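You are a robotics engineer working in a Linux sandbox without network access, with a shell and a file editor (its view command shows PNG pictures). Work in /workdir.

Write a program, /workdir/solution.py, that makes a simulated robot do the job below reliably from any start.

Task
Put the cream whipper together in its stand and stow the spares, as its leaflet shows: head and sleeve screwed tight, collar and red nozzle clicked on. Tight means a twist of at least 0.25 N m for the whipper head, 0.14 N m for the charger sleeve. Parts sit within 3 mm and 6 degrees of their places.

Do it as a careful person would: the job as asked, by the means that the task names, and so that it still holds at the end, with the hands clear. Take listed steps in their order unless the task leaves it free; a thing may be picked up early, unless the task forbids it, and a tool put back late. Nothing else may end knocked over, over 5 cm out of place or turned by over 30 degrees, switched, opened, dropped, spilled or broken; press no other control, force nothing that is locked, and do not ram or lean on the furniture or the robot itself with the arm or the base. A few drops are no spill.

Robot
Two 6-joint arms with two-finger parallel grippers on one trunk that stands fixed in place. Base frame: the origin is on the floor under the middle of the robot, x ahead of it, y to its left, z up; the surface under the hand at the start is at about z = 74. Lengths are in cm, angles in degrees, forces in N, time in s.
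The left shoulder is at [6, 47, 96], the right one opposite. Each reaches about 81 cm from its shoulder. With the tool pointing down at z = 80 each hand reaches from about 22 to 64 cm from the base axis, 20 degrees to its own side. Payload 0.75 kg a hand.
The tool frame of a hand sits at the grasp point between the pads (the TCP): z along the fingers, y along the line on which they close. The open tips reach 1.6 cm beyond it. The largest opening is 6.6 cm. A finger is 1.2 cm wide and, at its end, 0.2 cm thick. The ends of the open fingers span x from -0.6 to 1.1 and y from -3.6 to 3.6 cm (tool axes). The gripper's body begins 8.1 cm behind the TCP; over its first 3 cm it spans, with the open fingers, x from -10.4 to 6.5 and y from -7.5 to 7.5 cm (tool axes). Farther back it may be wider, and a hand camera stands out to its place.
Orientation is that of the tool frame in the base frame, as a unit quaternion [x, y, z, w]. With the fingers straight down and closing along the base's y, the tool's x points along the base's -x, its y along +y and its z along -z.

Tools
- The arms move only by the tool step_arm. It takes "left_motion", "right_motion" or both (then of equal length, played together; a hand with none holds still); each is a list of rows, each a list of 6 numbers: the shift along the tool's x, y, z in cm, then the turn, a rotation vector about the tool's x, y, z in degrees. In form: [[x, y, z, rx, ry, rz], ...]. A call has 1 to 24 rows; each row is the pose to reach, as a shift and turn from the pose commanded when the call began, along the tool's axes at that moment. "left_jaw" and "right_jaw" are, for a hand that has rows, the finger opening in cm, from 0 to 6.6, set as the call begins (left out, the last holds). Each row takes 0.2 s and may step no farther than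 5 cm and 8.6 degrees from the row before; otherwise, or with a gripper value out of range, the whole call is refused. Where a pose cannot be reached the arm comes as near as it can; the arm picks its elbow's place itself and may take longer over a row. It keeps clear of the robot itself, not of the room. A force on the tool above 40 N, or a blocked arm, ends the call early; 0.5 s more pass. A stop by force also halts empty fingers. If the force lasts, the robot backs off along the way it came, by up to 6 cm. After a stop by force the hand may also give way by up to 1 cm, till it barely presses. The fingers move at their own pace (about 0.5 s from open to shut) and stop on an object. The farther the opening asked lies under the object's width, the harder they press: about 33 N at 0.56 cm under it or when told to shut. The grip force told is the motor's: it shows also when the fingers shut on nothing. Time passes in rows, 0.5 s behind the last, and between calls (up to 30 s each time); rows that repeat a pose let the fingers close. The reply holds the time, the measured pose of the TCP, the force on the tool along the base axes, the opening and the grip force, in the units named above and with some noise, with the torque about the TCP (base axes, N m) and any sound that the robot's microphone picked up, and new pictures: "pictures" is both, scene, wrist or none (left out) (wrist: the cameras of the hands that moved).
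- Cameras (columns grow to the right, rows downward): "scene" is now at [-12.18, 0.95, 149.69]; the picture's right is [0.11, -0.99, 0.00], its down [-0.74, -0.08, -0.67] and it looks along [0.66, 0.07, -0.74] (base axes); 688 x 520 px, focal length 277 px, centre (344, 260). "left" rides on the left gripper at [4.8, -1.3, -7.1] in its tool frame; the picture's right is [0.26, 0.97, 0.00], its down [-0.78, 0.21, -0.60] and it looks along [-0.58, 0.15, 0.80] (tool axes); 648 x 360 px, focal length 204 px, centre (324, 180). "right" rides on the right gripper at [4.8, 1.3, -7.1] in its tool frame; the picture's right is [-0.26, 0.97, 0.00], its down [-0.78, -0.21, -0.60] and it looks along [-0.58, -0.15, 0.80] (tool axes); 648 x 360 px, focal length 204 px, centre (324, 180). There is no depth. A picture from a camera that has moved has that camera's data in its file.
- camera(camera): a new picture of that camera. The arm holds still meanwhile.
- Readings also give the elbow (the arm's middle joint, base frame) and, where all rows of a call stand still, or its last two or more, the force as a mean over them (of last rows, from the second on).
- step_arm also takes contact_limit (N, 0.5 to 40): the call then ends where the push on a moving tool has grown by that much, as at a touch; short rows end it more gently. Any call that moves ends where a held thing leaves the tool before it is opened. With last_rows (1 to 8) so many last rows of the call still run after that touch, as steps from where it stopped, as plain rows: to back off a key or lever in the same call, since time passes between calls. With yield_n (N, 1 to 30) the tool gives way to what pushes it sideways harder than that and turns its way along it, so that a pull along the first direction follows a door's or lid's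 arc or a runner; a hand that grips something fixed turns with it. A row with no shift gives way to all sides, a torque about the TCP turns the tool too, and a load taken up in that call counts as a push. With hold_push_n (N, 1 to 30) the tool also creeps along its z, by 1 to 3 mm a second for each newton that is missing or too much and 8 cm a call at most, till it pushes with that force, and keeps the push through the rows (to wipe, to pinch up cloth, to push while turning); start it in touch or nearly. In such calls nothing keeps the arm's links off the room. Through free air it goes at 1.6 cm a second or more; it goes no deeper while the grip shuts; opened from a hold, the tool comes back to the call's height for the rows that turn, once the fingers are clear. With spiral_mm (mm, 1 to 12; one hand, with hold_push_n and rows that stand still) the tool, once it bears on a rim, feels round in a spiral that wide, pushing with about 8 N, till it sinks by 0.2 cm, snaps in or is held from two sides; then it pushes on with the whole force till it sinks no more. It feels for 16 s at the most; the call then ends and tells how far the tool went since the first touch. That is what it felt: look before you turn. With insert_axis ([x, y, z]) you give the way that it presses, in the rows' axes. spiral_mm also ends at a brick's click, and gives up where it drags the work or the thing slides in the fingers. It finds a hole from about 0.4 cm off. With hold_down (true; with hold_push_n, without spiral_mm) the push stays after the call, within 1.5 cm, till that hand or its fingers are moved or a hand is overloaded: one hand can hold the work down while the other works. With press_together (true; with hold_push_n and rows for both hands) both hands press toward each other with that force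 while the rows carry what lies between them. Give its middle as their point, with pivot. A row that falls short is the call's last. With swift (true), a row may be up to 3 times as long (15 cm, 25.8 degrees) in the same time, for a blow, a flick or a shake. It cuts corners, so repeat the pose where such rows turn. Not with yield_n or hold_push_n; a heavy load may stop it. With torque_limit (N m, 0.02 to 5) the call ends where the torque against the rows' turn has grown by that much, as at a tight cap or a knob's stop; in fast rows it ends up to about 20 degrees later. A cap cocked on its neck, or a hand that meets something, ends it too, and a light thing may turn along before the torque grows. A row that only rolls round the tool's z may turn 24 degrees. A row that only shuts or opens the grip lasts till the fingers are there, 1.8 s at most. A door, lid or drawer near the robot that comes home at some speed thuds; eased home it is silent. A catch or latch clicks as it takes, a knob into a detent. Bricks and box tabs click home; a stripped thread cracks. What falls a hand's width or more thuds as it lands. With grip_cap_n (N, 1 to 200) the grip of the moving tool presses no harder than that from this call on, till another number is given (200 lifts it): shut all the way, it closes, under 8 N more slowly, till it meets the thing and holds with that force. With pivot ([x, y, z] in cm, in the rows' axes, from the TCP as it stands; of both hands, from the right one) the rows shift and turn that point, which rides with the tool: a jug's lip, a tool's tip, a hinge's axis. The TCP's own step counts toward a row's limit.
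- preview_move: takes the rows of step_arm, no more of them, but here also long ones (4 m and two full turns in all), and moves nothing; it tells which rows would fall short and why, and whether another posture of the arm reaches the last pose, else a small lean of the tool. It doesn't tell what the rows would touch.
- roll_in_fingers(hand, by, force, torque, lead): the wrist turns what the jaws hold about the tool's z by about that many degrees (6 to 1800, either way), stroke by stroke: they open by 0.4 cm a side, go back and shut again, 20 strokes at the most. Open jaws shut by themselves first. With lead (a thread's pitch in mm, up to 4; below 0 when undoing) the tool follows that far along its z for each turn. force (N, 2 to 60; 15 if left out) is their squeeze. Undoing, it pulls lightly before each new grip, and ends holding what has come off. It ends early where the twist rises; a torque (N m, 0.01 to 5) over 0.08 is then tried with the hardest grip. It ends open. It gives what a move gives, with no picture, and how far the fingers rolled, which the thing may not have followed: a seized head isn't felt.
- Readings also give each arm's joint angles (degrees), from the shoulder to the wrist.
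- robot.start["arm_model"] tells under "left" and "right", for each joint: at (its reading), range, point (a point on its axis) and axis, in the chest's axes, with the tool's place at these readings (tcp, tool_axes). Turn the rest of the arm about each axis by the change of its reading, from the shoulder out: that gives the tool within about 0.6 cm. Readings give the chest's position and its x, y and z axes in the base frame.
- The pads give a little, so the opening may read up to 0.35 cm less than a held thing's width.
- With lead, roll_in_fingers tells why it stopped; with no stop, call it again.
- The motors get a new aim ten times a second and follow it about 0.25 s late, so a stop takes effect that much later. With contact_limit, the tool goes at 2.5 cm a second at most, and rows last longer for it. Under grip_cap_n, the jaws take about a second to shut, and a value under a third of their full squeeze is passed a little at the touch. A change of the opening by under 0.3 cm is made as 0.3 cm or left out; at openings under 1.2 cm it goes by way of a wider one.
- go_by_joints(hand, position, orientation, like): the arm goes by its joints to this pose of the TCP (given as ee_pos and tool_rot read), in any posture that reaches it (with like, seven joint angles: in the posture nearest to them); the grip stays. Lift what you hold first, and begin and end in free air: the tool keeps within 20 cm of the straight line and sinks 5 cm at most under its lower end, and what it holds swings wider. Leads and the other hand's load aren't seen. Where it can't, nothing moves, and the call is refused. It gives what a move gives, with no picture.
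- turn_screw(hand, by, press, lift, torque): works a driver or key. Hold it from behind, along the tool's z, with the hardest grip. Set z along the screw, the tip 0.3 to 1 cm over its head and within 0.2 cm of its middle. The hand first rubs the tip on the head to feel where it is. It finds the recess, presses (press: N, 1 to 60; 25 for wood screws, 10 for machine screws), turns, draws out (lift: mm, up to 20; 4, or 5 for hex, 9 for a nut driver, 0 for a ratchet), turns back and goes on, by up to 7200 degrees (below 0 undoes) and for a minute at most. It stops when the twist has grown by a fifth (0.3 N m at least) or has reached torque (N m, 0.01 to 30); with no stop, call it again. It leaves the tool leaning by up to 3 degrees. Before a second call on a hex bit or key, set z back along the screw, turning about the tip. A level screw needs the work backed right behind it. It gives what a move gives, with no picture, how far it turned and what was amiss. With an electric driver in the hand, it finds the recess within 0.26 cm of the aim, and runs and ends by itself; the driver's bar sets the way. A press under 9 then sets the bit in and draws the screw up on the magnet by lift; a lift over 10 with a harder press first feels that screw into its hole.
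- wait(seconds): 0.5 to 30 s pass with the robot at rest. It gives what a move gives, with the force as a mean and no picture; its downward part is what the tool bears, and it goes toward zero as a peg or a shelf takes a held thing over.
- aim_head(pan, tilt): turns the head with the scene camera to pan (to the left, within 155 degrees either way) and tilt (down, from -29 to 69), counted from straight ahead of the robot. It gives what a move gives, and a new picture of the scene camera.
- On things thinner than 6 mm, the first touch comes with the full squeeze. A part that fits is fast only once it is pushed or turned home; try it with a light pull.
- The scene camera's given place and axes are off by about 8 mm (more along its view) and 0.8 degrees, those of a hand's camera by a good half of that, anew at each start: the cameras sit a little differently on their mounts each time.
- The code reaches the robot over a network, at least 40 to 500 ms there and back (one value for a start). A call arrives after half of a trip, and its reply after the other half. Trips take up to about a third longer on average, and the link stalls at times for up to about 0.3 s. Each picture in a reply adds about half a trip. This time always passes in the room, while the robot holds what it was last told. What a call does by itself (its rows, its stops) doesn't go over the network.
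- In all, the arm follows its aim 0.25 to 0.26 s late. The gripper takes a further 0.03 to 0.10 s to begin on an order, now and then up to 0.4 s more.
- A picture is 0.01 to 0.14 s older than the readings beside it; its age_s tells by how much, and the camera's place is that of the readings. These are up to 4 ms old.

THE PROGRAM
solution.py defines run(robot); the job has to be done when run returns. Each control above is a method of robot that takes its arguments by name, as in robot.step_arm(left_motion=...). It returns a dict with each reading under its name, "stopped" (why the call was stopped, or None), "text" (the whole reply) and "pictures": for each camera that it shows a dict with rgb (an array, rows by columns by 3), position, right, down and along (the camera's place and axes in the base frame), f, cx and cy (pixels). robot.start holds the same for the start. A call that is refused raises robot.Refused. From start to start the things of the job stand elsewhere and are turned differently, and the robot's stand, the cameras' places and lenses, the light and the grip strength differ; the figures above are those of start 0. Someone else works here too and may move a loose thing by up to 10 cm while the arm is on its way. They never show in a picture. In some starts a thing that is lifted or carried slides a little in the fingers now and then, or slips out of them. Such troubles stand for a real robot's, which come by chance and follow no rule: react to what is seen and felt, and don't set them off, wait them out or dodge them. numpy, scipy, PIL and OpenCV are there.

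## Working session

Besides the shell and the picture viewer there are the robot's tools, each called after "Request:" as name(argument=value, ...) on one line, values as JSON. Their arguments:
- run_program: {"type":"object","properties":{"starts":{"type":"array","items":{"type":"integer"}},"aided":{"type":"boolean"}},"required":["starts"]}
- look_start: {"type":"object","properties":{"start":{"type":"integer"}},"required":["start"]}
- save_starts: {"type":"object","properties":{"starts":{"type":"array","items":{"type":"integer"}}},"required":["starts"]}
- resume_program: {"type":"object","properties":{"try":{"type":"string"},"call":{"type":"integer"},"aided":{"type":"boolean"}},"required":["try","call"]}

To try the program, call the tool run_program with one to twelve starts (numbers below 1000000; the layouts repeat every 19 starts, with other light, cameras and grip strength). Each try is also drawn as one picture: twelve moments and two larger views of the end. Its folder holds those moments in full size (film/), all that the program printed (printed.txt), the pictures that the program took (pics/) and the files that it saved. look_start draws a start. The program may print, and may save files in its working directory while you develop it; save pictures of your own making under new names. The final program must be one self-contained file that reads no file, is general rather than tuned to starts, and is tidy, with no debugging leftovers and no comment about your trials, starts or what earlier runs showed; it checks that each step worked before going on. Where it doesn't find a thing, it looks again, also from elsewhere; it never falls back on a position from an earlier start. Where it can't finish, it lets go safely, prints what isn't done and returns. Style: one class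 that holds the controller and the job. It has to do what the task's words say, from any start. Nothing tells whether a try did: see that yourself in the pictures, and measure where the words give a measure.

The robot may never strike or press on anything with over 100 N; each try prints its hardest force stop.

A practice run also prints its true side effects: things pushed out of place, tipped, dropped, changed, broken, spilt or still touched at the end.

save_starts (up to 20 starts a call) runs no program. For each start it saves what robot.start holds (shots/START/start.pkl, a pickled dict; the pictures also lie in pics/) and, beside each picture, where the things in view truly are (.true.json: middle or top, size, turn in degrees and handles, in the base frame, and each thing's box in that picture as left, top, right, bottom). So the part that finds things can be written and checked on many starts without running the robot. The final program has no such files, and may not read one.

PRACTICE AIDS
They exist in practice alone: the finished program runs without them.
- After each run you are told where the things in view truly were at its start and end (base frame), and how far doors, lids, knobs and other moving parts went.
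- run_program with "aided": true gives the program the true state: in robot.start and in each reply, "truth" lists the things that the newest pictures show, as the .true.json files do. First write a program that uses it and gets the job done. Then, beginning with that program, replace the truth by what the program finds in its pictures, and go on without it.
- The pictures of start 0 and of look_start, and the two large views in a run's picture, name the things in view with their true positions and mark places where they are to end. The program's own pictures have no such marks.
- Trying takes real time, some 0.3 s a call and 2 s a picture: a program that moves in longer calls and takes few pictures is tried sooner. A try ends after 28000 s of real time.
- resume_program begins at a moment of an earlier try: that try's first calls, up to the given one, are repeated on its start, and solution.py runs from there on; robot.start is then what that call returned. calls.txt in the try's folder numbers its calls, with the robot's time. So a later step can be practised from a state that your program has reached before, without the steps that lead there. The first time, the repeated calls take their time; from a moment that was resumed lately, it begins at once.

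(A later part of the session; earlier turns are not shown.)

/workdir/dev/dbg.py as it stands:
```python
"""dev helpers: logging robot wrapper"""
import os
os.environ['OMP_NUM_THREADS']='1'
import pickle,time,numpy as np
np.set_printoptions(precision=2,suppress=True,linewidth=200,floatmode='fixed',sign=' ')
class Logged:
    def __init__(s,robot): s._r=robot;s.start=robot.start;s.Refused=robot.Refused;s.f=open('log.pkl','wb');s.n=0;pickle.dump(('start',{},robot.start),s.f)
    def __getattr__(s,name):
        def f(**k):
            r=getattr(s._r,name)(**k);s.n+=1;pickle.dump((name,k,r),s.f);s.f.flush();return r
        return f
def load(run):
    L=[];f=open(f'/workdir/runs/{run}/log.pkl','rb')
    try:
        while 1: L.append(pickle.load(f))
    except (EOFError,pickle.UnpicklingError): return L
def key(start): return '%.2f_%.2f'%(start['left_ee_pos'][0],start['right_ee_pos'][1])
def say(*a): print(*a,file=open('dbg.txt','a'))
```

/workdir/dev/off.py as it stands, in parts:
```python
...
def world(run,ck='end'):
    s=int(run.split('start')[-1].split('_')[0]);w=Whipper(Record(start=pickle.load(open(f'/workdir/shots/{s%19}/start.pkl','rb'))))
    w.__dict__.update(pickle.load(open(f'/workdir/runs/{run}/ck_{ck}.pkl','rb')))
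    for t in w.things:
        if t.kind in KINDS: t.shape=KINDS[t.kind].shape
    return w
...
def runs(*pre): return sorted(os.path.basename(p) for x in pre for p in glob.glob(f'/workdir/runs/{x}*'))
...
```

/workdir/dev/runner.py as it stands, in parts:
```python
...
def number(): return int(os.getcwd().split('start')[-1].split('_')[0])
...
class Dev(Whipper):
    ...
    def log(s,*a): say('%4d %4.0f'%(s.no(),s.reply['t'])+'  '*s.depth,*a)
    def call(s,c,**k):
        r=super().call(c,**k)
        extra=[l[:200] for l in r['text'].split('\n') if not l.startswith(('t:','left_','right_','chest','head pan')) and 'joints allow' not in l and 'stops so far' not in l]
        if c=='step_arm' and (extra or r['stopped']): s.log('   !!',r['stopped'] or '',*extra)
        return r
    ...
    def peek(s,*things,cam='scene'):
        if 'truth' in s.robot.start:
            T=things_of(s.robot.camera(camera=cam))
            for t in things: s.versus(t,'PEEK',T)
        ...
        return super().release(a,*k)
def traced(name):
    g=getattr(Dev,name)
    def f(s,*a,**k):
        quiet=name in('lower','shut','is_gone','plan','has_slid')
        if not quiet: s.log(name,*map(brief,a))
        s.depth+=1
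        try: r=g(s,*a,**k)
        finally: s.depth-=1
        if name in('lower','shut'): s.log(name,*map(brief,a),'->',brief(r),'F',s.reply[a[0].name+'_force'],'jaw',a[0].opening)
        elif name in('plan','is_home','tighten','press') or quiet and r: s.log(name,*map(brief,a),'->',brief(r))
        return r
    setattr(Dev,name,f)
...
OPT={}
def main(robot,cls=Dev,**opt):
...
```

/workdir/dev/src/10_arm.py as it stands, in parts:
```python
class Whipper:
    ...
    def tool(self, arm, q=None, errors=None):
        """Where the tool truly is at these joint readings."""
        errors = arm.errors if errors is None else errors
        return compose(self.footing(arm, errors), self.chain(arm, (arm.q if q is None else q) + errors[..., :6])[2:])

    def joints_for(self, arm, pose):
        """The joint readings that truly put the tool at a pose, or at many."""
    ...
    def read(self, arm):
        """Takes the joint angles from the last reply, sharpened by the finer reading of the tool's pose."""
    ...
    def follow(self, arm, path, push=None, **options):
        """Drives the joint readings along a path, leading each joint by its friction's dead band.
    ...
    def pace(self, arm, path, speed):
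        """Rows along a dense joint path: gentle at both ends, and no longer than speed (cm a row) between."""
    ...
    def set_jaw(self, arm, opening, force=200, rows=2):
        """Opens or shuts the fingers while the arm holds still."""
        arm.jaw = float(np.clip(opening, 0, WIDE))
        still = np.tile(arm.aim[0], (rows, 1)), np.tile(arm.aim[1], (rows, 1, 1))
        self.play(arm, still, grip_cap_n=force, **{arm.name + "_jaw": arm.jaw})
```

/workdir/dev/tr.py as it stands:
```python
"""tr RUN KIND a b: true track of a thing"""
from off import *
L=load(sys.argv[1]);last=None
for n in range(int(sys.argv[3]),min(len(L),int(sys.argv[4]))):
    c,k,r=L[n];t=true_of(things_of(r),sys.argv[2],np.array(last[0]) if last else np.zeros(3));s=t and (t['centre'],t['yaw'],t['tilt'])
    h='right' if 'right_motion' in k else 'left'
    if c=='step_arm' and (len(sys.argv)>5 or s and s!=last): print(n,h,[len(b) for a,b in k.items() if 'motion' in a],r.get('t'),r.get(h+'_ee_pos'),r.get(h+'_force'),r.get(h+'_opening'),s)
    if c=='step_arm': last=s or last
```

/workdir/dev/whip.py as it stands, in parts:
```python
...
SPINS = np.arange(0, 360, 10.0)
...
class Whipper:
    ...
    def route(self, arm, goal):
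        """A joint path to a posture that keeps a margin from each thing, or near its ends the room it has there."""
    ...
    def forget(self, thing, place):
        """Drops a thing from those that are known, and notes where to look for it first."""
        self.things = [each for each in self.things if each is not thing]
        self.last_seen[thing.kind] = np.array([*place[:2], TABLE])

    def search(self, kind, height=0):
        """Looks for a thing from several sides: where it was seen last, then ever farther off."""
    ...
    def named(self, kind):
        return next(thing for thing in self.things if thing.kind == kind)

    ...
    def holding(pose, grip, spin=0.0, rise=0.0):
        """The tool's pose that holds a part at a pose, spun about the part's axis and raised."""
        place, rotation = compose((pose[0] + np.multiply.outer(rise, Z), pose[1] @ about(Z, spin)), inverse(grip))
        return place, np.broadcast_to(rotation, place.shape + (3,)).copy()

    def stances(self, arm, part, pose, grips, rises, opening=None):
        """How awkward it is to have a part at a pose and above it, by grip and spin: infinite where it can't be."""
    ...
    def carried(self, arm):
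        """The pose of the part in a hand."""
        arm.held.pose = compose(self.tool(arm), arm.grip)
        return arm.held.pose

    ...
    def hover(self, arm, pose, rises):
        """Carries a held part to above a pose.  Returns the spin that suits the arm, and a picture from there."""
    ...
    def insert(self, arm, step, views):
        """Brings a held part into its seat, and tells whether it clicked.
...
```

```bash
cd /workdir && python3 - <<'E'
s=open('/workdir/dev/runner.py').read()
s=s.replace("def traced(name):",'''    def hover(s,a,pose,rises):
        f=OPT.get('drop',{}).get(number(),{}).pop(s.at_step,None)
        if f is None: return super().hover(a,pose,rises)
        spin=SPINS[s.stances(a,a.held,pose,a.grip,rises).argmin()]
        P=s.pace(a,s.route(a,s.joints_for(a,s.holding(pose,a.grip,spin,rises[-1]))),3.5)
        s.follow(a,P[:max(1,int(f*len(P)))]);t=a.held;s.log('DEV DROP',t.kind,s.carried(a)[0]);a.held=None
        s.set_jaw(a,a.opening+.8);s.set_jaw(a,0);s.forget(t,s.tool(a)[0]);s.call('wait',seconds=2);s.peek(t)
        raise RuntimeError('dev drop')
def traced(name):''')
open('/workdir/dev/runner.py','w').write(s)
E
cat > solution.py <<'E'
import sys;sys.path.insert(0,'/workdir/dev')
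from runner import *
def run(robot): main(robot,drop={57:{0:.4,5:.3},58:{1:.5,7:.3},59:{2:.3,8:.5},60:{3:.5,10:.4},61:{4:.4,6:.3},86:{9:.5,12:.5}})
E
```

```text
(no output)
```

Request:
run_program(starts=[57,58,59,60,61,86], aided=true)

```text
start 57: the program ran to its end; ended at 2071 s after 849 calls; force stops 0; side effects: none; picture: runs/039_start57/film.png
truly, at the start (base frame, cm): whipper stand middle [46.3, 15.6, 76.3], turned -85.0 degrees; whipper flask middle [35.5, 33.6, 79.7], turned 44.0 degrees; neck seal middle [26.4, 44.2, 74.5], turned -22.0 degrees; valve pin middle [47.6, -15.7, 74.8], turned 91.0 degrees; white nozzle middle [31.2, -23.1, 75.1], turned 123.0 degrees; blue nozzle middle [29.8, 12.2, 75.1], turned 81.0 degrees; cream charger middle [36.7, 2.5, 77.2], turned -155.0 degrees; cream charger middle [36.1, 15.7, 77.2], turned 180.0 degrees; cream charger middle [37.3, 7.3, 77.2], turned 10.0 degrees; cream charger middle [46.7, 0.4, 77.2], turned -176.0 degrees; whipper head middle [46.6, 41.3, 76.6], turned -95.0 degrees; valve collar middle [34.3, 43.1, 75.0], turned -149.0 degrees; red nozzle middle [37.1, -17.5, 74.8], turned -27.0 degrees; charger sleeve middle [30.0, -4.2, 75.5], turned 164.0 degrees; cacao liqueur bottle middle [39.0, -26.0, 82.0], turned -90.0 degrees; charger block middle [39.0, -12.0, 76.0], turned -90.0 degrees
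truly, at the end (base frame, cm): whipper stand middle [46.3, 15.7, 76.3], turned -85.0 degrees; whipper flask middle [45.6, 22.2, 81.1], turned -38.0 degrees; white nozzle middle [43.9, 12.9, 76.5], turned -168.0 degrees; blue nozzle middle [44.4, 7.9, 76.5], turned -119.0 degrees; cream charger middle [49.3, 10.9, 78.7], turned -106.0 degrees; cream charger middle [48.9, 14.9, 78.6], turned -162.0 degrees; cream charger middle [49.6, 7.0, 78.6], turned 154.0 degrees; whipper head middle [45.7, 23.1, 88.2], turned -6.0 degrees; valve collar middle [43.9, 22.4, 89.6], turned -171.0 degrees; red nozzle middle [43.9, 22.4, 91.4], turned 167.0 degrees; charger sleeve middle [47.1, 22.1, 92.4], turned 69.0 degrees; blue curacao bottle middle [39.0, -34.5, 82.0], turned -90.0 degrees; brass jigger middle [29.0, -34.5, 77.7], turned -90.0 degrees; dust cover middle [28.0, -64.5, 77.0], turned -90.0 degrees; cacao liqueur bottle middle [39.0, -26.0, 82.0], turned -90.0 degrees; banana liqueur bottle middle [48.0, -34.5, 82.0], turned -90.0 degrees
Trouble: dev drop.
Trouble: dev drop.

start 58: the program ran to its end; ended at 1820 s after 875 calls; force stops 0; side effects: none; picture: runs/039_start58/film.png
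truly, at the start (base frame, cm): whipper stand middle [50.0, 1.5, 76.3], turned -88.0 degrees; whipper flask middle [36.7, 13.0, 79.7], turned -156.0 degrees; neck seal middle [57.1, 32.2, 74.5], turned 169.0 degrees; valve pin middle [37.5, -7.9, 74.8], turned -145.0 degrees; white nozzle middle [42.1, 23.7, 75.1], turned -76.0 degrees; blue nozzle middle [35.0, 3.9, 75.1], turned 137.0 degrees; cream charger middle [36.3, -12.8, 77.2], turned -53.0 degrees; cream charger middle [52.0, -15.6, 77.2], turned 58.0 degrees; cream charger middle [41.7, -29.3, 77.2], turned 159.0 degrees; cream charger middle [30.3, -9.5, 77.2], turned 18.0 degrees; whipper head middle [32.9, 23.4, 76.6], turned 10.0 degrees; valve collar middle [41.1, 28.4, 75.0], turned 26.0 degrees; red nozzle middle [51.3, 19.8, 74.8], turned 93.0 degrees; charger sleeve middle [37.9, -2.3, 75.5], turned 39.0 degrees; charger block middle [44.0, -22.0, 76.0], turned -90.0 degrees; whipper leaflet middle [68.1, 3.5, 87.3], turned -92.0 degrees
truly, at the end (base frame, cm): whipper stand middle [50.0, 1.5, 76.3], turned -89.0 degrees; whipper flask middle [49.8, 8.0, 81.1], turned -97.0 degrees; white nozzle middle [47.5, -1.1, 76.5], turned -118.0 degrees; blue nozzle middle [47.6, -6.1, 76.5], turned 128.0 degrees; cream charger middle [52.6, 0.5, 78.6], turned 17.0 degrees; cream charger middle [52.7, -3.5, 78.6], turned 99.0 degrees; cream charger middle [52.9, -7.5, 78.6], turned -102.0 degrees; whipper head middle [49.3, 8.7, 88.2], turned 34.0 degrees; valve collar middle [48.3, 7.0, 89.6], turned 175.0 degrees; red nozzle middle [48.3, 7.0, 91.4], turned 167.0 degrees; charger sleeve middle [51.0, 8.8, 92.4], turned 155.0 degrees; brass jigger middle [34.0, -44.5, 77.7], turned -90.0 degrees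; blue curacao bottle middle [44.0, -44.5, 82.0], turned -90.0 degrees; cacao liqueur bottle middle [44.0, -36.0, 82.0], turned -90.0 degrees; banana liqueur bottle middle [53.0, -44.5, 82.0], turned -90.0 degrees; white rum bottle middle [53.0, -36.0, 82.0], turned -90.0 degrees
Trouble: dev drop.
Trouble: dev drop.

start 59: the program ran to its end; ended at 1382 s after 512 calls; force stops 0; side effects: none; picture: runs/039_start59/film.png
truly, at the start (base frame, cm): whipper stand middle [47.6, 2.1, 76.3], turned -91.0 degrees; whipper flask middle [43.6, 18.4, 79.7], turned 176.0 degrees; neck seal middle [31.8, 11.8, 74.5], turned 49.0 degrees; valve pin middle [37.5, -16.5, 74.8], turned -154.0 degrees; white nozzle middle [44.1, -33.9, 75.1], turned 94.0 degrees; blue nozzle middle [45.5, -17.3, 75.1], turned -20.0 degrees; cream charger middle [34.4, -9.9, 77.2], turned 20.0 degrees; cream charger middle [30.0, -15.6, 77.2], turned 41.0 degrees; cream charger middle [29.0, -2.6, 77.2], turned 144.0 degrees; cream charger middle [37.2, -33.0, 77.2], turned 159.0 degrees; whipper head middle [52.5, 29.5, 76.6], turned 139.0 degrees; valve collar middle [44.1, 29.4, 75.0], turned -165.0 degrees; red nozzle middle [25.8, 24.2, 74.8], turned -109.0 degrees; charger sleeve middle [36.9, -1.7, 75.5], turned 160.0 degrees; charger block middle [39.0, -27.0, 76.0], turned -90.0 degrees; cacao liqueur bottle middle [39.0, -41.0, 82.0], turned -90.0 degrees
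truly, at the end (base frame, cm): whipper stand middle [47.6, 2.1, 76.3], turned -91.0 degrees; whipper flask middle [47.6, 8.6, 81.1], turned -123.0 degrees; neck seal middle [47.6, 8.5, 86.6], turned 129.0 degrees; valve pin middle [37.5, -16.5, 74.8], turned -154.0 degrees; white nozzle middle [44.1, -33.9, 75.1], turned 94.0 degrees; blue nozzle middle [45.5, -17.3, 75.1], turned -20.0 degrees; cream charger middle [34.4, -9.9, 77.2], turned 20.0 degrees; cream charger middle [30.0, -15.6, 77.2], turned 41.0 degrees; cream charger middle [29.0, -2.6, 77.2], turned 144.0 degrees; cream charger middle [37.2, -33.0, 77.2], turned 159.0 degrees; whipper head middle [53.0, 21.8, 76.0], turned -72.0 degrees; valve collar middle [44.1, 29.4, 75.0], turned -165.0 degrees; red nozzle middle [25.8, 24.2, 74.8], turned -109.0 degrees; charger sleeve middle [36.9, -1.7, 75.5], turned 160.0 degrees; blue curacao bottle middle [39.0, -49.5, 82.0], turned -90.0 degrees; cacao liqueur bottle middle [39.0, -41.0, 82.0], turned -90.0 degrees
Trouble: dev drop.
Stopping, because the head is nowhere to be seen. Not done: head on flask, pin on head, collar on head, red nozzle on head, charger on head, sleeve on head, white nozzle on stand, blue nozzle on stand, charger on stand, charger on stand, charger on stand.

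start 60: the program ran to its end; ended at 1856 s after 873 calls; force stops 0; side effects: none; picture: runs/039_start60/film.png
truly, at the start (base frame, cm): whipper stand middle [40.0, 3.0, 76.3], turned -91.0 degrees; whipper flask middle [46.4, 25.8, 79.7], turned 112.0 degrees; neck seal middle [28.8, 13.5, 74.5], turned -163.0 degrees; valve pin middle [54.3, -17.5, 74.8], turned -56.0 degrees; white nozzle middle [28.2, 30.0, 75.1], turned -81.0 degrees; blue nozzle middle [48.8, 32.5, 75.1], turned -121.0 degrees; cream charger middle [25.1, -10.5, 77.2], turned 44.0 degrees; cream charger middle [29.1, 21.2, 77.2], turned -27.0 degrees; cream charger middle [32.0, -8.9, 77.2], turned 79.0 degrees; cream charger middle [41.4, 18.9, 77.2], turned 25.0 degrees; whipper head middle [29.2, 39.3, 76.6], turned 26.0 degrees; valve collar middle [29.5, 2.5, 75.0], turned 144.0 degrees; red nozzle middle [28.3, -2.2, 74.8], turned -2.0 degrees; charger sleeve middle [37.8, 26.4, 75.5], turned 81.0 degrees; cacao liqueur bottle middle [39.0, -31.0, 82.0], turned -90.0 degrees; charger block middle [39.0, -17.0, 76.0], turned -90.0 degrees
truly, at the end (base frame, cm): whipper stand middle [39.9, 3.0, 76.3], turned -91.0 degrees; whipper flask middle [40.0, 9.5, 81.1], turned 60.0 degrees; white nozzle middle [37.3, 0.6, 76.5], turned 70.0 degrees; blue nozzle middle [37.2, -4.5, 76.5], turned 129.0 degrees; cream charger middle [42.3, -6.1, 78.6], turned -75.0 degrees; cream charger middle [42.5, 2.0, 78.6], turned -2.0 degrees; cream charger middle [42.4, -2.0, 78.7], turned 115.0 degrees; whipper head middle [39.8, 10.3, 88.2], turned 11.0 degrees; valve collar middle [38.3, 9.1, 89.6], turned 159.0 degrees; red nozzle middle [38.3, 9.1, 91.4],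 turned -163.0 degrees; charger sleeve middle [41.4, 9.7, 92.4], turned 69.0 degrees; blue curacao bottle middle [39.0, -39.5, 82.0], turned -90.0 degrees; brass jigger middle [29.0, -39.5, 77.7], turned -90.0 degrees; cacao liqueur bottle middle [39.0, -31.0, 82.0], turned -90.0 degrees; banana liqueur bottle middle [48.0, -39.5, 82.0], turned -90.0 degrees; dust cover middle [28.0, -69.5, 77.0], turned -90.0 degrees
Trouble: dev drop.
Trouble: dev drop.

start 61: the program ran to its end; ended at 2696 s after 1091 calls; force stops 0; side effects: none; picture: runs/039_start61/film.png
truly, at the start (base frame, cm): whipper stand middle [49.2, 5.5, 76.3], turned 109.0 degrees; whipper flask middle [55.5, 36.2, 79.7], turned -87.0 degrees; neck seal middle [43.1, 23.5, 74.5], turned 8.0 degrees; valve pin middle [52.7, -21.6, 74.8], turned 139.0 degrees; white nozzle middle [31.1, -24.1, 75.1], turned -63.0 degrees; blue nozzle middle [53.4, 30.2, 75.1], turned 75.0 degrees; cream charger middle [53.0, -10.6, 77.2], turned 77.0 degrees; cream charger middle [34.9, -11.9, 77.2], turned -142.0 degrees; cream charger middle [48.0, -24.0, 77.2], turned -151.0 degrees; cream charger middle [60.4, -26.5, 77.2], turned 73.0 degrees; whipper head middle [33.0, 34.1, 76.6], turned -132.0 degrees; valve collar middle [55.7, 23.7, 75.0], turned -146.0 degrees; red nozzle middle [48.5, 22.6, 74.8], turned -167.0 degrees; charger sleeve middle [33.3, 11.5, 75.5], turned -112.0 degrees; charger block middle [44.0, -17.0, 76.0], turned -90.0 degrees; cacao liqueur bottle middle [44.0, -31.0, 82.0], turned -90.0 degrees
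truly, at the end (base frame, cm): whipper stand middle [49.3, 5.6, 76.3], turned 110.0 degrees; whipper flask middle [52.0, 0.0, 81.5], turned -139.0 degrees; neck seal middle [52.7, 0.6, 87.0], turned 78.0 degrees; white nozzle middle [31.1, -24.1, 75.1], turned -63.0 degrees; blue nozzle middle [53.4, 30.2, 75.1], turned 75.0 degrees; cream charger middle [53.0, -10.6, 77.2], turned 77.0 degrees; cream charger middle [34.9, -11.9, 77.2], turned -142.0 degrees; cream charger middle [48.0, -24.0, 77.2], turned -151.0 degrees; cream charger middle [60.4, -26.5, 77.2], turned 73.0 degrees; whipper head middle [47.4, -13.4, 78.3], turned -175.0 degrees; valve collar middle [55.7, 23.7, 75.0], turned -146.0 degrees; red nozzle middle [48.5, 22.6, 74.8], turned -167.0 degrees; charger sleeve middle [33.3, 11.5, 75.5], turned -112.0 degrees; brass jigger middle [34.0, -39.5, 77.7], turned -90.0 degrees; blue curacao bottle middle [44.0, -39.5, 82.0], turned -90.0 degrees; cacao liqueur bottle middle [44.0, -31.0, 82.0], turned -90.0 degrees
Trouble: the head slipped out of the fingers.
Trouble: the fingers didn't get the head.
Trouble: the fingers didn't get the head.
Trouble: the fingers didn't get the head.
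Trouble: the fingers didn't get the head.
Trouble: the fingers didn't get the head.
Trouble: the fingers didn't get the head.
Stopping, because no attempt succeeds. Not done: head on flask, pin on head, collar on head, red nozzle on head, charger on head, sleeve on head, white nozzle on stand, blue nozzle on stand, charger on stand, charger on stand, charger on stand.

start 86: the program ran to its end; ended at 2066 s after 959 calls; force stops 0; side effects: none; picture: runs/039_start86/film.png
truly, at the start (base frame, cm): whipper stand middle [50.0, 15.5, 76.3], turned -90.0 degrees; whipper flask middle [49.3, 36.3, 79.7], turned 116.0 degrees; neck seal middle [38.4, 16.2, 74.5], turned 72.0 degrees; white nozzle middle [37.3, -6.1, 75.1], turned 140.0 degrees; blue nozzle middle [41.6, 6.4, 75.1], turned 67.0 degrees; cream charger middle [50.8, -4.7, 77.2], turned -140.0 degrees; cream charger middle [42.5, 0.5, 77.2], turned -147.0 degrees; cream charger middle [50.8, -19.2, 77.2], turned -59.0 degrees; cream charger middle [36.5, -0.5, 77.2], turned 160.0 degrees; whipper head middle [53.0, 47.2, 76.6], turned 127.0 degrees; valve collar middle [41.2, 38.6, 75.0], turned -158.0 degrees; red nozzle middle [45.6, -3.6, 74.8], turned -18.0 degrees; charger sleeve middle [30.4, 0.3, 75.5], turned 53.0 degrees; charger block middle [44.0, -12.0, 76.0], turned -90.0 degrees; cacao liqueur bottle middle [44.0, -26.0, 82.0], turned -90.0 degrees; white rum bottle middle [53.0, -26.0, 82.0], turned -90.0 degrees
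truly, at the end (base frame, cm): whipper stand middle [50.0, 15.5, 76.3], turned -90.0 degrees; whipper flask middle [50.1, 22.0, 81.1], turned 71.0 degrees; white nozzle middle [47.4, 13.0, 76.5], turned 148.0 degrees; blue nozzle middle [47.4, 8.0, 76.5], turned 27.0 degrees; cream charger middle [52.6, 10.5, 78.6], turned -79.0 degrees; cream charger middle [52.6, 14.6, 78.6], turned -97.0 degrees; cream charger middle [52.6, 6.6, 78.6], turned 2.0 degrees; whipper head middle [50.4, 22.9, 88.2], turned -21.0 degrees; valve collar middle [48.4, 22.7, 89.6], turned -172.0 degrees; red nozzle middle [48.4, 22.7, 91.4], turned -153.0 degrees; charger sleeve middle [51.4, 21.5, 92.4], turned 68.0 degrees; brass jigger middle [34.0, -34.5, 77.7], turned -90.0 degrees; blue curacao bottle middle [44.0, -34.5, 82.0], turned -90.0 degrees; dust cover middle [33.0, -64.5, 77.0], turned -90.0 degrees; cacao liqueur bottle middle [44.0, -26.0, 82.0], turned -90.0 degrees; dust cover middle [33.0, -71.3, 77.0], turned -90.0 degrees
Trouble: dev drop.
Trouble: dev drop.
```

```bash
cd /workdir; dev/lg 039_start61 130 330 | head -70; echo; dev/lg 039_start59 130 200 | grep -A4 DROP
```

```text
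 130 294 = held seal [52.05 -0.52 89.81] yaw 50 tilt 0 t-b [-0.45 -0.18 -0.01] yaw 57 tilt 0
 130 294 slid? seal [0.53, 0.53, 0.53] False
 130 294 = refit True moved [0.00 0.01 0.05] flask [51.82 -0.49 81.26] yaw 0 tilt 0 t-b [-0.42 -0.11 -0.16] yaw -153 tilt 0
 132 298 lower left . 50.00 0.22 3 -> [-0.01 -0.02 0.53] F [-2.5, 1.9, 4.6] jaw 0.81
 133 299 lower left . 50.00 0 4 -> [-0.00 0.02 0.40] F [-5.8, 6.6, 6.5] jaw 0.81
 136 304 is_home seal seal
 142 315 home 0.79 of 0.70 [-0.14 -0.14 0.30]
 142 315 is_home seal seal -> True
 142 315 press seal seal
 154 342 press seal seal -> False
 154 342 is_home seal seal
 160 353 home 0.79 of 0.70 [-0.14 -0.14 0.00]
 160 353 is_home seal seal -> True
 160 353 press seal seal
 174 381 press seal seal -> True
 174 381 is_home seal seal
 179 392 home 0.80 of 0.70 [-0.14 0.00 -0.10]
 179 392 is_home seal seal -> True
 180 392 = PEEK seal [51.82 -0.49 86.76] yaw 0 tilt 0 t-b [-0.62 -0.11 -0.16] yaw 59 tilt 0
 180 392 = PEEK flask [51.82 -0.49 81.26] yaw 0 tilt 0 t-b [-0.52 -0.01 -0.16] yaw -151 tilt 0
 184 402 = inspected head [32.76 34.67 76.58] yaw -132 tilt 0 t-b [-0.45 0.05 0.02] yaw -132 tilt 0
 184 402 plan head head -> cost 2.3 left tilt 40 spin 40 stop None
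 184 402 inspect_seat left head
 188 412 = refit True moved [-0.04 0.03 0.14] flask [51.78 -0.46 81.29] yaw 0 tilt 0 t-b [-0.48 -0.04 -0.19] yaw -151 tilt 0
 188 412 pick cost 2.3 left tilt 40 spin 40 stop None
 192 422 = refit True moved [0.03 0.04 0.02] head [32.79 34.71 76.60] yaw -133 tilt 0 t-b [-0.48 0.01 0.00] yaw -132 tilt 0
 196 429 shut left head . 6.00 -> None F [-1.0, 0.5, 0.2] jaw 5.91
 197 431 insert left head .
 200 438 = held head [51.65 -0.39 92.01] yaw -70 tilt 0 t-b [-0.52 -0.13 -0.11] yaw -70 tilt 0
 200 438 slid? head [0.56, 0.56, 0.56] False
 200 438 = refit True moved [-0.05 0.05 -0.05] flask [51.72 -0.41 81.24] yaw 0 tilt 0 t-b [-0.42 -0.09 -0.14] yaw -151 tilt 0
 202 442 lower left . 290.00 0.70 3 -> [0.14 -0.07 0.64] F [2.5, -4.9, 6.8] jaw 5.91
 203 444 lower left . 290.00 0 4 -> [0.07 -0.10 0.64] F [-8.0, 10.5, 8.6] jaw 5.91
 206 448 is_home head head
 211 460 home 0.68 of 0.55 [-0.00 0.01 0.60]
 211 460 = moved [0.00 -0.08 0.00] yaw was -70 head [51.72 -0.48 88.29] yaw -69 tilt 0 t-b [-0.49 -0.15 0.51] yaw -69 tilt 0
 211 460 is_home head head -> True
 211 460 screw head head
 215 474 run_down right head head . . 1360.78
 218 480 shut right head . 6.00 -> None F [0.7, -0.1, 0.2] jaw 5.89
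 220 490 !! stopped in row 24 (right hand): the held thing left the tool; the commanded pose is now the measured one stopped in row 24 (right hand): the held thing left the tool; the commanded pose is now the m
 220 490 TROUBLE the head slipped out of the fingers
 220 490 recover
 220 490 z 0.00 jaw 3.81 twists 19
 223 494 !! stopped in row 3 (right hand): the held thing left the tool; the commanded pose is now the measured one stopped in row 3 (right hand): the held thing left the tool; the commanded pose is now the mea
 223 494 is_home head head
 225 500 !! heard: thud
 228 506 home 0.22 of 0.55 [0.63 -0.07 0.30]
 228 506 = moved [0.21 0.41 -0.73] yaw was -99 head [51.72 -0.48 88.29] yaw -17 tilt 0 t-b [-4.41 -11.99 -9.99] yaw -175 tilt 17
 228 506 is_home head head -> False
 228 506 retrieve head head
 228 506 search head
```

```bash
cd /workdir && ./py dev/tr.py 039_start61 head 212 228 all; ./py dev/tr.py 039_start61 flask 212 228; dev/lg 039_start61 228 420 | head -30; grep -A3 DROP runs/039_start59/dbg.txt; cat > /tmp/t.py <<'E'
from off import *
L=load('039_start61')
for n in range(215,225):
    c,k,r=L[n];print(n,r['right_joint angles'],r['right_ft_torque'],r['right_grasp_force'],{a:b for a,b in k.items() if 'motion' not in a})
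E
./py /tmp/t.py
```

```text
212 right [2] 462.8 [26.68, -47.09, 109.5] [-1.8, -1.7, -1.3] 6.59 ([52.1, -0.3, 88.8], -69.0, 0)
213 left [24] 468.2 [26.74, 46.98, 109.88] [3.8, -2.4, 4.6] 6.59 ([52.1, -0.3, 88.8], -69.0, 0)
214 left [3] 469.4 [26.76, 47.01, 109.85] [2.1, -0.9, 4.0] 6.59 ([52.1, -0.3, 88.8], -69.0, 0)
215 right [22] 474.4 [51.28, -1.38, 90.78] [-12.9, -8.3, -0.2] 6.59 ([52.1, -0.3, 88.8], -69.0, 0)
216 right [8] 476.6 [50.99, -1.31, 89.44] [0.0, -1.3, -0.7] 6.59 ([52.1, -0.3, 88.8], -69.0, 0)
217 right [7] 478.6 [50.99, -1.19, 87.73] [2.2, 1.8, 0.6] 6.59 ([52.1, -0.3, 88.8], -69.0, 0)
218 right [6] 480.5 [50.95, -1.17, 87.73] [0.7, -0.1, 0.2] 5.89 ([52.2, -0.3, 88.9], -69.0, 0)
219 right [12] 483.5 [50.5, -1.37, 87.64] [9.6, 4.6, 12.1] 5.89 ([52.0, -1.1, 88.9], -99.0, 2)
220 right [24] 489.7 [47.02, 0.04, 84.23] [0.6, 2.4, -0.6] 3.81 ([47.9, 0.5, 86.8], -92.0, 73)
221 right [2] 490.7 [47.02, 0.05, 84.22] [1.5, 2.5, -0.7] 3.81 ([47.9, 0.5, 86.8], -92.0, 73)
222 right [3] 492.1 [47.01, 0.11, 84.28] [1.3, 2.6, 0.6] 4.67 ([47.7, 1.6, 85.4], -89.0, 79)
223 right [9] 493.7 [46.91, 0.02, 85.34] [1.5, 2.8, -0.3] 4.56 ([47.6, 1.6, 86.5], -90.0, 80)
224 right [23] 499.1 [46.37, -4.34, 95.47] [-3.3, -3.4, -3.0] 4.56 ([47.4, -3.1, 96.5], -91.0, 68)
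225 right [3] 500.4 [46.32, -4.3, 95.47] [-1.5, 0.5, -1.2] 6.56 ([47.4, -13.4, 78.3], -175.0, 17)
227 right [22] 505.6 [51.77, -7.03, 95.49] [-0.4, 0.3, -0.8] 6.56 ([47.4, -13.4, 78.3], -175.0, 17)
212 right [2] 462.8 [26.68, -47.09, 109.5] [-1.8, -1.7, -1.3] 6.59 ([51.3, -0.5, 81.1], -151.0, 0)
218 right [6] 480.5 [50.95, -1.17, 87.73] [0.7, -0.1, 0.2] 5.89 ([51.4, -0.6, 81.1], -151.0, 0)
219 right [12] 483.5 [50.5, -1.37, 87.64] [9.6, 4.6, 12.1] 5.89 ([51.2, -0.7, 81.2], -153.0, 2)
220 right [24] 489.7 [47.02, 0.04, 84.23] [0.6, 2.4, -0.6] 3.81 ([52.0, -1.1, 81.5], -138.0, 9)
222 right [3] 492.1 [47.01, 0.11, 84.28] [1.3, 2.6, 0.6] 4.67 ([52.0, -1.0, 81.5], -138.0, 9)
225 right [3] 500.4 [46.32, -4.3, 95.47] [-1.5, 0.5, -1.2] 6.56 ([51.5, -0.5, 81.1], -136.0, 0)
 228 506 home 0.22 of 0.55 [0.63 -0.07 0.30]
 228 506 = moved [0.21 0.41 -0.73] yaw was -99 head [51.72 -0.48 88.29] yaw -17 tilt 0 t-b [-4.41 -11.99 -9.99] yaw -175 tilt 17
 228 506 is_home head head -> False
 228 506 retrieve head head
 228 506 search head
 350 816 is_gone white nozzle rec -> True
 382 892 screw head head
 385 902 run_down right head head . . 1412.50
 388 908 TROUBLE the fingers didn't get the head
 388 908 recover
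 391 913 is_home head head
 396 925 home 0.26 of 0.55 [0.07 0.03 -0.10]
 396 925 = moved [-0.49 -0.52 -0.68] yaw was -17 head [51.23 -1.00 88.29] yaw 159 tilt 0 t-b [-3.91 -11.47 -9.99] yaw -175 tilt 17
 396 925 is_home head head -> True
 396 925 screw head head
 398 933 run_down right head head . . 1238.65
 401 939 TROUBLE the fingers didn't get the head
 401 939 recover
 404 944 is_home head head
 410 955 home 0.21 of 0.55 [-0.63 0.07 0.60]
 410 955 = moved [0.00 0.00 -0.68] yaw was 159 head [51.23 -1.00 88.29] yaw 114 tilt 0 t-b [-3.91 -11.47 -9.99] yaw -175 tilt 17
 410 955 is_home head head -> False
 410 955 retrieve head head
 410 955 search head
 207  514   DEV DROP head [ 52.95  24.95  83.73]
 211  520      = PEEK head [ 53.05  24.89  86.32] yaw 145 tilt 3 true-belief [ -0.94  -3.38 -10.32] yaw -72 tilt 117
 211  520 TROUBLE dev drop
 211  520 recover
215 [32.5, 54.8, 0.0, 43.8, 49.2, 69.5, 98.8] [0.12, -0.08, -0.02] 0.1 {}
216 [35.7, 43.7, 0.0, 67.4, 51.2, 44.3, 104.9] [-0.03, 0.01, 0.14] 0.0 {}
217 [35.7, 45.6, 0.0, 67.4, 52.8, 43.6, 102.5] [-0.04, -0.06, -0.12] 0.1 {}
218 [35.7, 45.6, 0.0, 67.4, 52.8, 43.7, 102.5] [0.03, 0.09, 0.06] 31.6 {'grip_cap_n': 200, 'right_jaw': 0.0}
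219 [43.9, 37.9, 0.0, 81.6, 23.5, 14.9, 152.8] [-0.03, -0.09, 0.12] 32.0 {}
220 [49.1, 39.8, 0.0, 82.6, -2.0, 15.8, 68.3] [0.01, -0.01, -0.01] 30.6 {}
221 [49.1, 39.8, 0.0, 82.6, -2.0, 15.8, 68.3] [-0.04, -0.02, 0.02] 31.2 {}
222 [49.1, 39.8, 0.0, 82.7, -2.2, 15.5, 68.6] [-0.01, 0.07, -0.05] 5.0 {'grip_cap_n': 200, 'right_jaw': 4.61}
223 [49.2, 38.7, 0.0, 82.1, -2.1, 18.1, 68.8] [-0.06, 0.03, -0.05] 1.5 {}
224 [47.4, 25.0, 0.0, 83.3, -4.1, 34.3, 89.9] [-0.05, 0.0, -0.04] 1.4 {}
```

```bash
cd /workdir && cat > /tmp/t.py <<'E'
import glob,re,collections,numpy as np
D=collections.defaultdict(list)
for f in sorted(glob.glob('/workdir/runs/03[6-9]*/dbg.txt')):
    L=open(f).read().split('\n')
    for i,l in enumerate(L):
        m=re.search(r' home ([\d.]+) of ([\d.]+)',l)
        if m:
            k=next(x for x in L[i:i+4] if 'is_home' in x).split('is_home')[1].split('->')[0].split();k=' '.join(k[:len(k)//2])
            D[k].append(round(float(m[1])/float(m[2]),2))
for k,v in D.items(): v=sorted(v);print(k,len(v),v[:10],np.median(v))
E
./py /tmp/t.py; for s in 57 58 60 86; do echo == $s; grep -E "twists|tighten.*->|run_down|moved.*yaw was" runs/039_start$s/dbg.txt | grep -B2 -E "tighten|yaw was" | grep -v '^--' | sed 's/  */ /g; s/true-belief/t-b/' | cut -c1-170; done
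```

```text
flask 22 [0.84, 1.1, 1.12, 1.12, 1.14, 1.14, 1.16, 1.17, 1.17, 1.17] 1.19
seal 34 [0.99, 1.09, 1.11, 1.11, 1.11, 1.11, 1.11, 1.13, 1.13, 1.13] 1.14
head 42 [0.35, 0.36, 0.38, 0.4, 0.4, 0.47, 1.16, 1.18, 1.18, 1.18] 1.22
pin 18 [1.42, 1.42, 1.45, 1.5, 1.55, 1.55, 1.57, 1.6, 1.6, 1.6] 1.6
collar 18 [0.83, 0.89, 0.91, 0.94, 1.0, 1.0, 1.03, 1.09, 1.11, 1.11] 1.11
red nozzle 18 [1.08, 1.08, 1.08, 1.08, 1.1, 1.1, 1.1, 1.1, 1.12, 1.14] 1.13
charger 69 [0.71, 0.73, 0.73, 0.75, 0.75, 0.76, 0.76, 0.76, 0.82, 0.84] 0.96
sleeve 22 [1.05, 1.05, 1.09, 1.11, 1.11, 1.13, 1.13, 1.16, 1.18, 1.18] 1.2
white nozzle 17 [1.11, 1.18, 1.18, 1.21, 1.24, 1.26, 1.29, 1.34, 1.37, 1.47] 1.37
blue nozzle 17 [0.73, 0.76, 0.76, 0.8, 0.8, 0.82, 0.82, 0.84, 0.85, 0.89] 0.85
== 57
 232 564 = moved [-0.14 -0.13 0.00] yaw was 120 head [ 45.18 22.16 88.39] yaw 119 tilt 0 t-b [ 0.42 0.01 0.41] yaw 120 tilt 0
 310 769 z 85.73 jaw 5.88 twists 22 13 40 23
 317 787 z 85.82 jaw 5.85 twists 29
 324 801 = moved [ 0.01 0.03 -0.03] yaw was 31 head [ 45.19 22.12 88.39] yaw 29 tilt 0 t-b [ 0.46 -0.13 -0.19] yaw 29 tilt 0
 326 810 run_down left head head . . 0
 335 826 z 85.36 jaw 5.0 twists 43 37 48 53
 337 829 tighten left head head . 5.11 . -> True
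 344 843 = moved [-0.12 -0.06 0.43] yaw was 11 head [ 45.18 22.09 88.39] yaw 14 tilt 0 t-b [ 0.43 -0.09 -0.19] yaw 13 tilt 0
 656 1628 z 89.39 jaw 2.96 twists 16 15
 671 1653 z 89.31 jaw 2.89 twists 13 14 18 18 19 21 24 25 27 36 37
 673 1656 tighten left sleeve sleeve . 3.10 . -> True
== 58
 235 473 = moved [-0.02 0.02 0.00] yaw was -80 head [ 49.96 8.36 88.36] yaw -80 tilt 0 t-b [-0.18 -0.32 0.44] yaw -80 tilt 0
 315 657 z 85.46 jaw 5.92 twists 30 34 37 37
 324 677 z 85.72 jaw 5.9 twists 41 34 37
 332 691 = moved [ 0.01 -0.25 0.03] yaw was 40 head [ 49.87 8.29 88.36] yaw 44 tilt 0 t-b [-0.03 -0.36 -0.16] yaw 44 tilt 0
 334 699 run_down left head head . . 0
 341 713 z 85.59 jaw 4.97 twists 46 63
 343 715 tighten left head head . 5.11 . -> True
 350 728 = moved [ 0.30 -0.61 0.17] yaw was 35 head [ 49.95 8.25 88.36] yaw 36 tilt 0 t-b [-0.11 -0.40 -0.16] yaw 36 tilt 0
 680 1440 z 89.44 jaw 2.89 twists 18 14
 692 1457 z 89.36 jaw 2.89 twists 19 19 19 22 27 27 37 42
 694 1459 tighten left sleeve sleeve . 3.10 . -> True
== 60
 200 410 = moved [-0.05 -0.03 0.00] yaw was -60 head [ 40.52 8.93 88.54] yaw -60 tilt 0 t-b [-0.43 0.51 0.26] yaw -60 tilt 0
 289 616 z 85.92 jaw 5.86 twists 39 45 36 37
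 296 632 z 85.94 jaw 5.86 twists 23
 304 647 = moved [-0.05 0.00 -0.00] yaw was 33 head [ 40.42 9.02 88.54] yaw 31 tilt 0 t-b [-0.32 0.49 -0.34] yaw 32 tilt 0
 307 658 run_down left head head . . 0
 312 666 z 85.85 jaw 4.96 twists 46 51
 314 669 tighten left head head . 5.11 . -> True
 321 682 = moved [-0.09 -0.16 0.09] yaw was 22 head [ 40.35 8.95 88.54] yaw 22 tilt 0 t-b [-0.29 0.50 -0.34] yaw 23 tilt 0
 603 1281 z 89.47 jaw 2.91 twists 14 16
 618 1301 z 89.46 jaw 2.94 twists 10 14 11 15 19 26 28 36 36 35 46
 620 1304 tighten left sleeve sleeve . 3.10 . -> True
== 86
 194 397 = moved [-0.11 0.16 0.00] yaw was -110 head [ 48.95 22.38 88.47] yaw -110 tilt 0 t-b [ 0.98 -0.26 0.33] yaw -110 tilt 0
 273 584 z 85.80 jaw 5.91 twists 25 32 35 24
 282 604 z 85.84 jaw 5.91 twists 31 27 27
 289 616 = moved [-0.09 -0.03 0.03] yaw was 32 head [ 48.93 22.22 88.47] yaw 31 tilt 0 t-b [ 1.04 -0.31 -0.27] yaw 31 tilt 0
 292 626 run_down left head head . . 0
 306 645 z 85.38 jaw 4.98 twists 38 42 39 43 44 43 43 45 38
 308 648 tighten left head head . 5.11 . -> True
 315 660 = moved [-0.12 0.10 0.49] yaw was -13 head [ 48.99 22.33 88.47] yaw -10 tilt 0 t-b [ 0.93 -0.34 -0.27] yaw -11 tilt 0
 635 1389 z 89.46 jaw 2.9 twists 9 16
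 648 1408 z 89.39 jaw 2.94 twists 12 7 11 10 16 21 21 25 32
 650 1410 tighten left sleeve sleeve . 3.10 . -> True
```

```bash
cd /workdir && for s in 57 58 60 86; do echo == $s; grep -A1 -E "DROP" runs/039_start$s/dbg.txt | grep -v '^--' | sed 's/  */ /g; s/true-belief/t-b/' | cut -c1-170; done; dev/lg 039_start57 85 175 "is_home\|CHECK" | head -40
```

```text
== 57
 86 221 DEV DROP flask [ 38.34 30.47 80.42]
 90 228 = PEEK flask [ 38.33 30.51 86.17] yaw 7 tilt 0 t-b [ 0.47 -0.01 -6.47] yaw 51 tilt 0
 458 1124 DEV DROP red nozzle [ 35.37 -10.94 87.45]
 462 1130 = PEEK red nozzle [ 36.58 -10.87 87.04] yaw 4 tilt 109 t-b [ 0.90 9.08 -12.29] yaw 3 tilt 105
== 58
 118 254 DEV DROP seal [ 55.34 21.05 91.55]
 119 255 !! heard: thud
 536 1131 DEV DROP sleeve [36.52 -2.07 97.11]
 537 1132 !! heard: thud
== 60
 339 725 DEV DROP pin [47.74 -4.23 88.46]
 340 726 !! heard: thud
 735 1553 DEV DROP charger [32.65 -7.94 92.08]
 736 1554 !! heard: thud, thud
== 86
 717 1550 DEV DROP blue nozzle [ 44.02 7.28 82.83]
 721 1554 = PEEK blue nozzle [ 44.02 7.28 84.12] yaw 0 tilt 0 t-b [ 0.98 -0.28 -7.43] yaw 67 tilt 0
 879 1899 DEV DROP charger [49.55 -6.24 87.76]
 880 1900 !! heard: thud
 85 219 insert left flask .
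 86 221 DEV DROP flask [38.34 30.47 80.42]
 90 228 = PEEK flask [38.33 30.51 86.17] yaw 7 tilt 0 t-b [0.47 -0.01 -6.47] yaw 51 tilt 0
 90 228 TROUBLE dev drop
 90 228 recover
 90 228 search flask
 104 265 = inspected flask [38.34 30.49 79.78] yaw 0 tilt 0 t-b [0.46 0.01 -0.08] yaw 51 tilt 0
 108 274 = inspected flask [38.34 30.49 79.78] yaw 0 tilt 0 t-b [0.46 0.01 -0.08] yaw 51 tilt 0
 108 274 plan flask flask -> cost 1.2 left tilt 20 spin 230 stop None
 108 274 inspect_seat left flask
 112 285 = refit True moved [0.05 -0.00 -0.00] stand [45.92 15.74 76.30] yaw -85 tilt 0 t-b [0.38 -0.14 0.00] yaw -85 tilt 0
 112 285 pick cost 1.2 left tilt 20 spin 230 stop None
 116 298 = refit True moved [0.03 0.03 -0.02] flask [38.37 30.52 79.77] yaw 0 tilt 0 t-b [0.43 -0.02 -0.07] yaw 51 tilt 0
 119 307 shut left flask . 6.00 -> None F [4.3, -1.2, 0.2] jaw 5.95
 120 309 insert left flask .
 122 312 = held flask [45.26 22.11 85.30] yaw 30 tilt 0 t-b [0.44 -0.11 0.00] yaw 81 tilt 0
 122 312 slid? flask [0.57, 0.57, 0.57] False
 122 312 = refit True moved [0.00 -0.00 -0.01] stand [45.92 15.74 76.29] yaw -85 tilt 0 t-b [0.38 -0.14 0.01] yaw -85 tilt 0
 124 318 lower left . 30.00 0.80 3 -> [0.03 0.04 0.64] F [0.6, -0.6, 1.5] jaw 5.95
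 125 320 lower left . 30.00 0 4 -> [0.02 -0.02 0.04] F [-0.8, 1.0, 4.2] jaw 5.95
 133 336 home 0.70 of 0.58 [0.07 0.00 -0.10]
 134 336 = PEEK flask [45.32 22.21 81.14] yaw 0 tilt 0 t-b [0.48 -0.01 -0.04] yaw 81 tilt 0
 134 336 = PEEK stand [45.92 15.74 76.29] yaw -85 tilt 0 t-b [0.38 -0.14 0.01] yaw -85 tilt 0
 138 347 = inspected seal [25.94 44.23 74.46] yaw 0 tilt 0 t-b [0.46 -0.03 0.04] yaw -22 tilt 0
 138 347 plan seal seal -> cost 2.8 left tilt 10 spin 130 stop None
 138 347 inspect_seat left seal
 142 359 = refit True moved [0.03 0.05 -0.02] flask [45.35 22.27 81.13] yaw 0 tilt 0 t-b [0.45 -0.07 -0.03] yaw 81 tilt 0
 142 359 pick cost 2.8 left tilt 10 spin 130 stop None
 146 371 = refit True moved [-0.01 0.02 -0.01] seal [25.93 44.25 74.45] yaw 0 tilt 0 t-b [0.47 -0.05 0.05] yaw -22 tilt 0
 151 382 shut left seal . 0.95 -> None F [-0.7, 0.9, 0.0] jaw 0.82
 152 384 insert left seal .
 155 394 = held seal [45.33 22.35 89.45] yaw 130 tilt 0 t-b [0.37 -0.05 0.05] yaw 107 tilt 3
 155 394 slid? seal [0.66, 0.66, 0.7] False
 155 394 = refit True moved [0.01 -0.02 0.01] flask [45.36 22.25 81.13] yaw 0 tilt 0 t-b [0.44 -0.05 -0.03] yaw 81 tilt 0
 157 399 lower left . 130.00 0.22 3 -> [0.00 -0.02 0.43] F [-4.9, 1.9, 7.4] jaw 0.78
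 158 401 lower left . 130.00 0 4 -> [-0.01 -0.04 0.33] F [4.4, -3.1, 9.5] jaw 0.78
 167 419 home 0.79 of 0.70 [-0.14 0.00 0.40]
 167 419 press seal seal
```

```bash
cd /workdir && cat > dev/tw.py <<'E'
"""head tightening: gains and pushes"""
from off import *
import re
for run in runs(*sys.argv[1:]):
    T=open(f'/workdir/runs/{run}/dbg.txt').read().split('\n')
    a=[int(l.split()[0]) for l in T if re.search(r'tighten \w+ head',l)]
    if len(a)<2 or not os.path.exists(f'/workdir/runs/{run}/ck_3.pkl'): continue
    w=world(run,3);h=w.named('head');L=load(run);hand=[l.split()[3] for l in T if re.search(r'tighten \w+ head',l)][-1]
    tw=[l for l in T if 'twists' in l and int(l.split()[0])<=a[-1]]
    F=[L[n][2][hand+'_force'][2] for n in range(a[-2],a[-1]) if L[n][0]=='step_arm' and L[n][2][hand+'_force'][2]>15]
    R=[t for _,t in h.running]
    print(run,hand,'run %.0f'%(100*np.median(R)),'|',tw[-3].split('twists')[1],tw[-2].split('twists')[1],'|',tw[-1].split('twists')[1],'F',np.int32(F))
E
./py dev/tw.py 035 036 037 038 039
```

```text
036_start45 left run 15 |  35 38  32 32 |  61 79 F [ 29  30]
036_start46 left run 15 |  27 26 39 31  32 |  38 56 51 F [ 28  29  29]
036_start48 left run 14 |  12 14 30 19  19 |  39 51 F [ 26  30]
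036_start50 left run 16 |  27 22 23 31  30 30 |  37 42 45 53 F [ 31  28  25  27]
036_start52 left run 19 |  28 28 40 36  29 25 |  35 54 -6 46 68 F [ 26  34  31  33]
037_start56 left run 17 |  30 20 34 33  27 |  28 43 45 54 F [ 24  25  26  28]
037_start62 left run 12 |  29 32 31 29  27 31 29 |  38 62 F [ 24  25]
037_start63 left run 16 |  33 32 34 36  25 |  22 44 41 45 42 43 42 44 51 F [ 21  24  25  25  24  26  25  27  28]
037_start66 right run 11 |  6 27 26 30  32 |  37 42 F [ 24  32]
037_start69 left run 16 |  31 27 28 27  28 |  0 43 49 F [ 21  25  28]
038_start53 left run 16 |  31 36 41  31 31 |  42 57 F [ 26  28]
038_start74 left run 17 |  23 24 32 23  21 |  32 38 48 42 47 49 47 50 F [ 22  27  26  24  25  25  25  25]
038_start82 left run 16 |  19 29 38 28  31 |  31 31 52 48 F [ 22  23  23  25]
038_start85 right run 15 |  15 20 11  31 28 36 32 |  55 55 F [ 26  27]
039_start57 left run 18 |  22 13 40 23  29 |  43 37 48 53 F [ 23  20  24  26]
039_start58 left run 16 |  30 34 37 37  41 34 37 |  46 63 F [ 27  27]
039_start60 left run 19 |  39 45 36 37  23 |  46 51 F [ 26  25]
039_start86 left run 14 |  25 32 35 24  31 27 27 |  38 42 39 43 44 43 43 45 38 F [ 24  26  25  25  25  25  26  26  22]
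```

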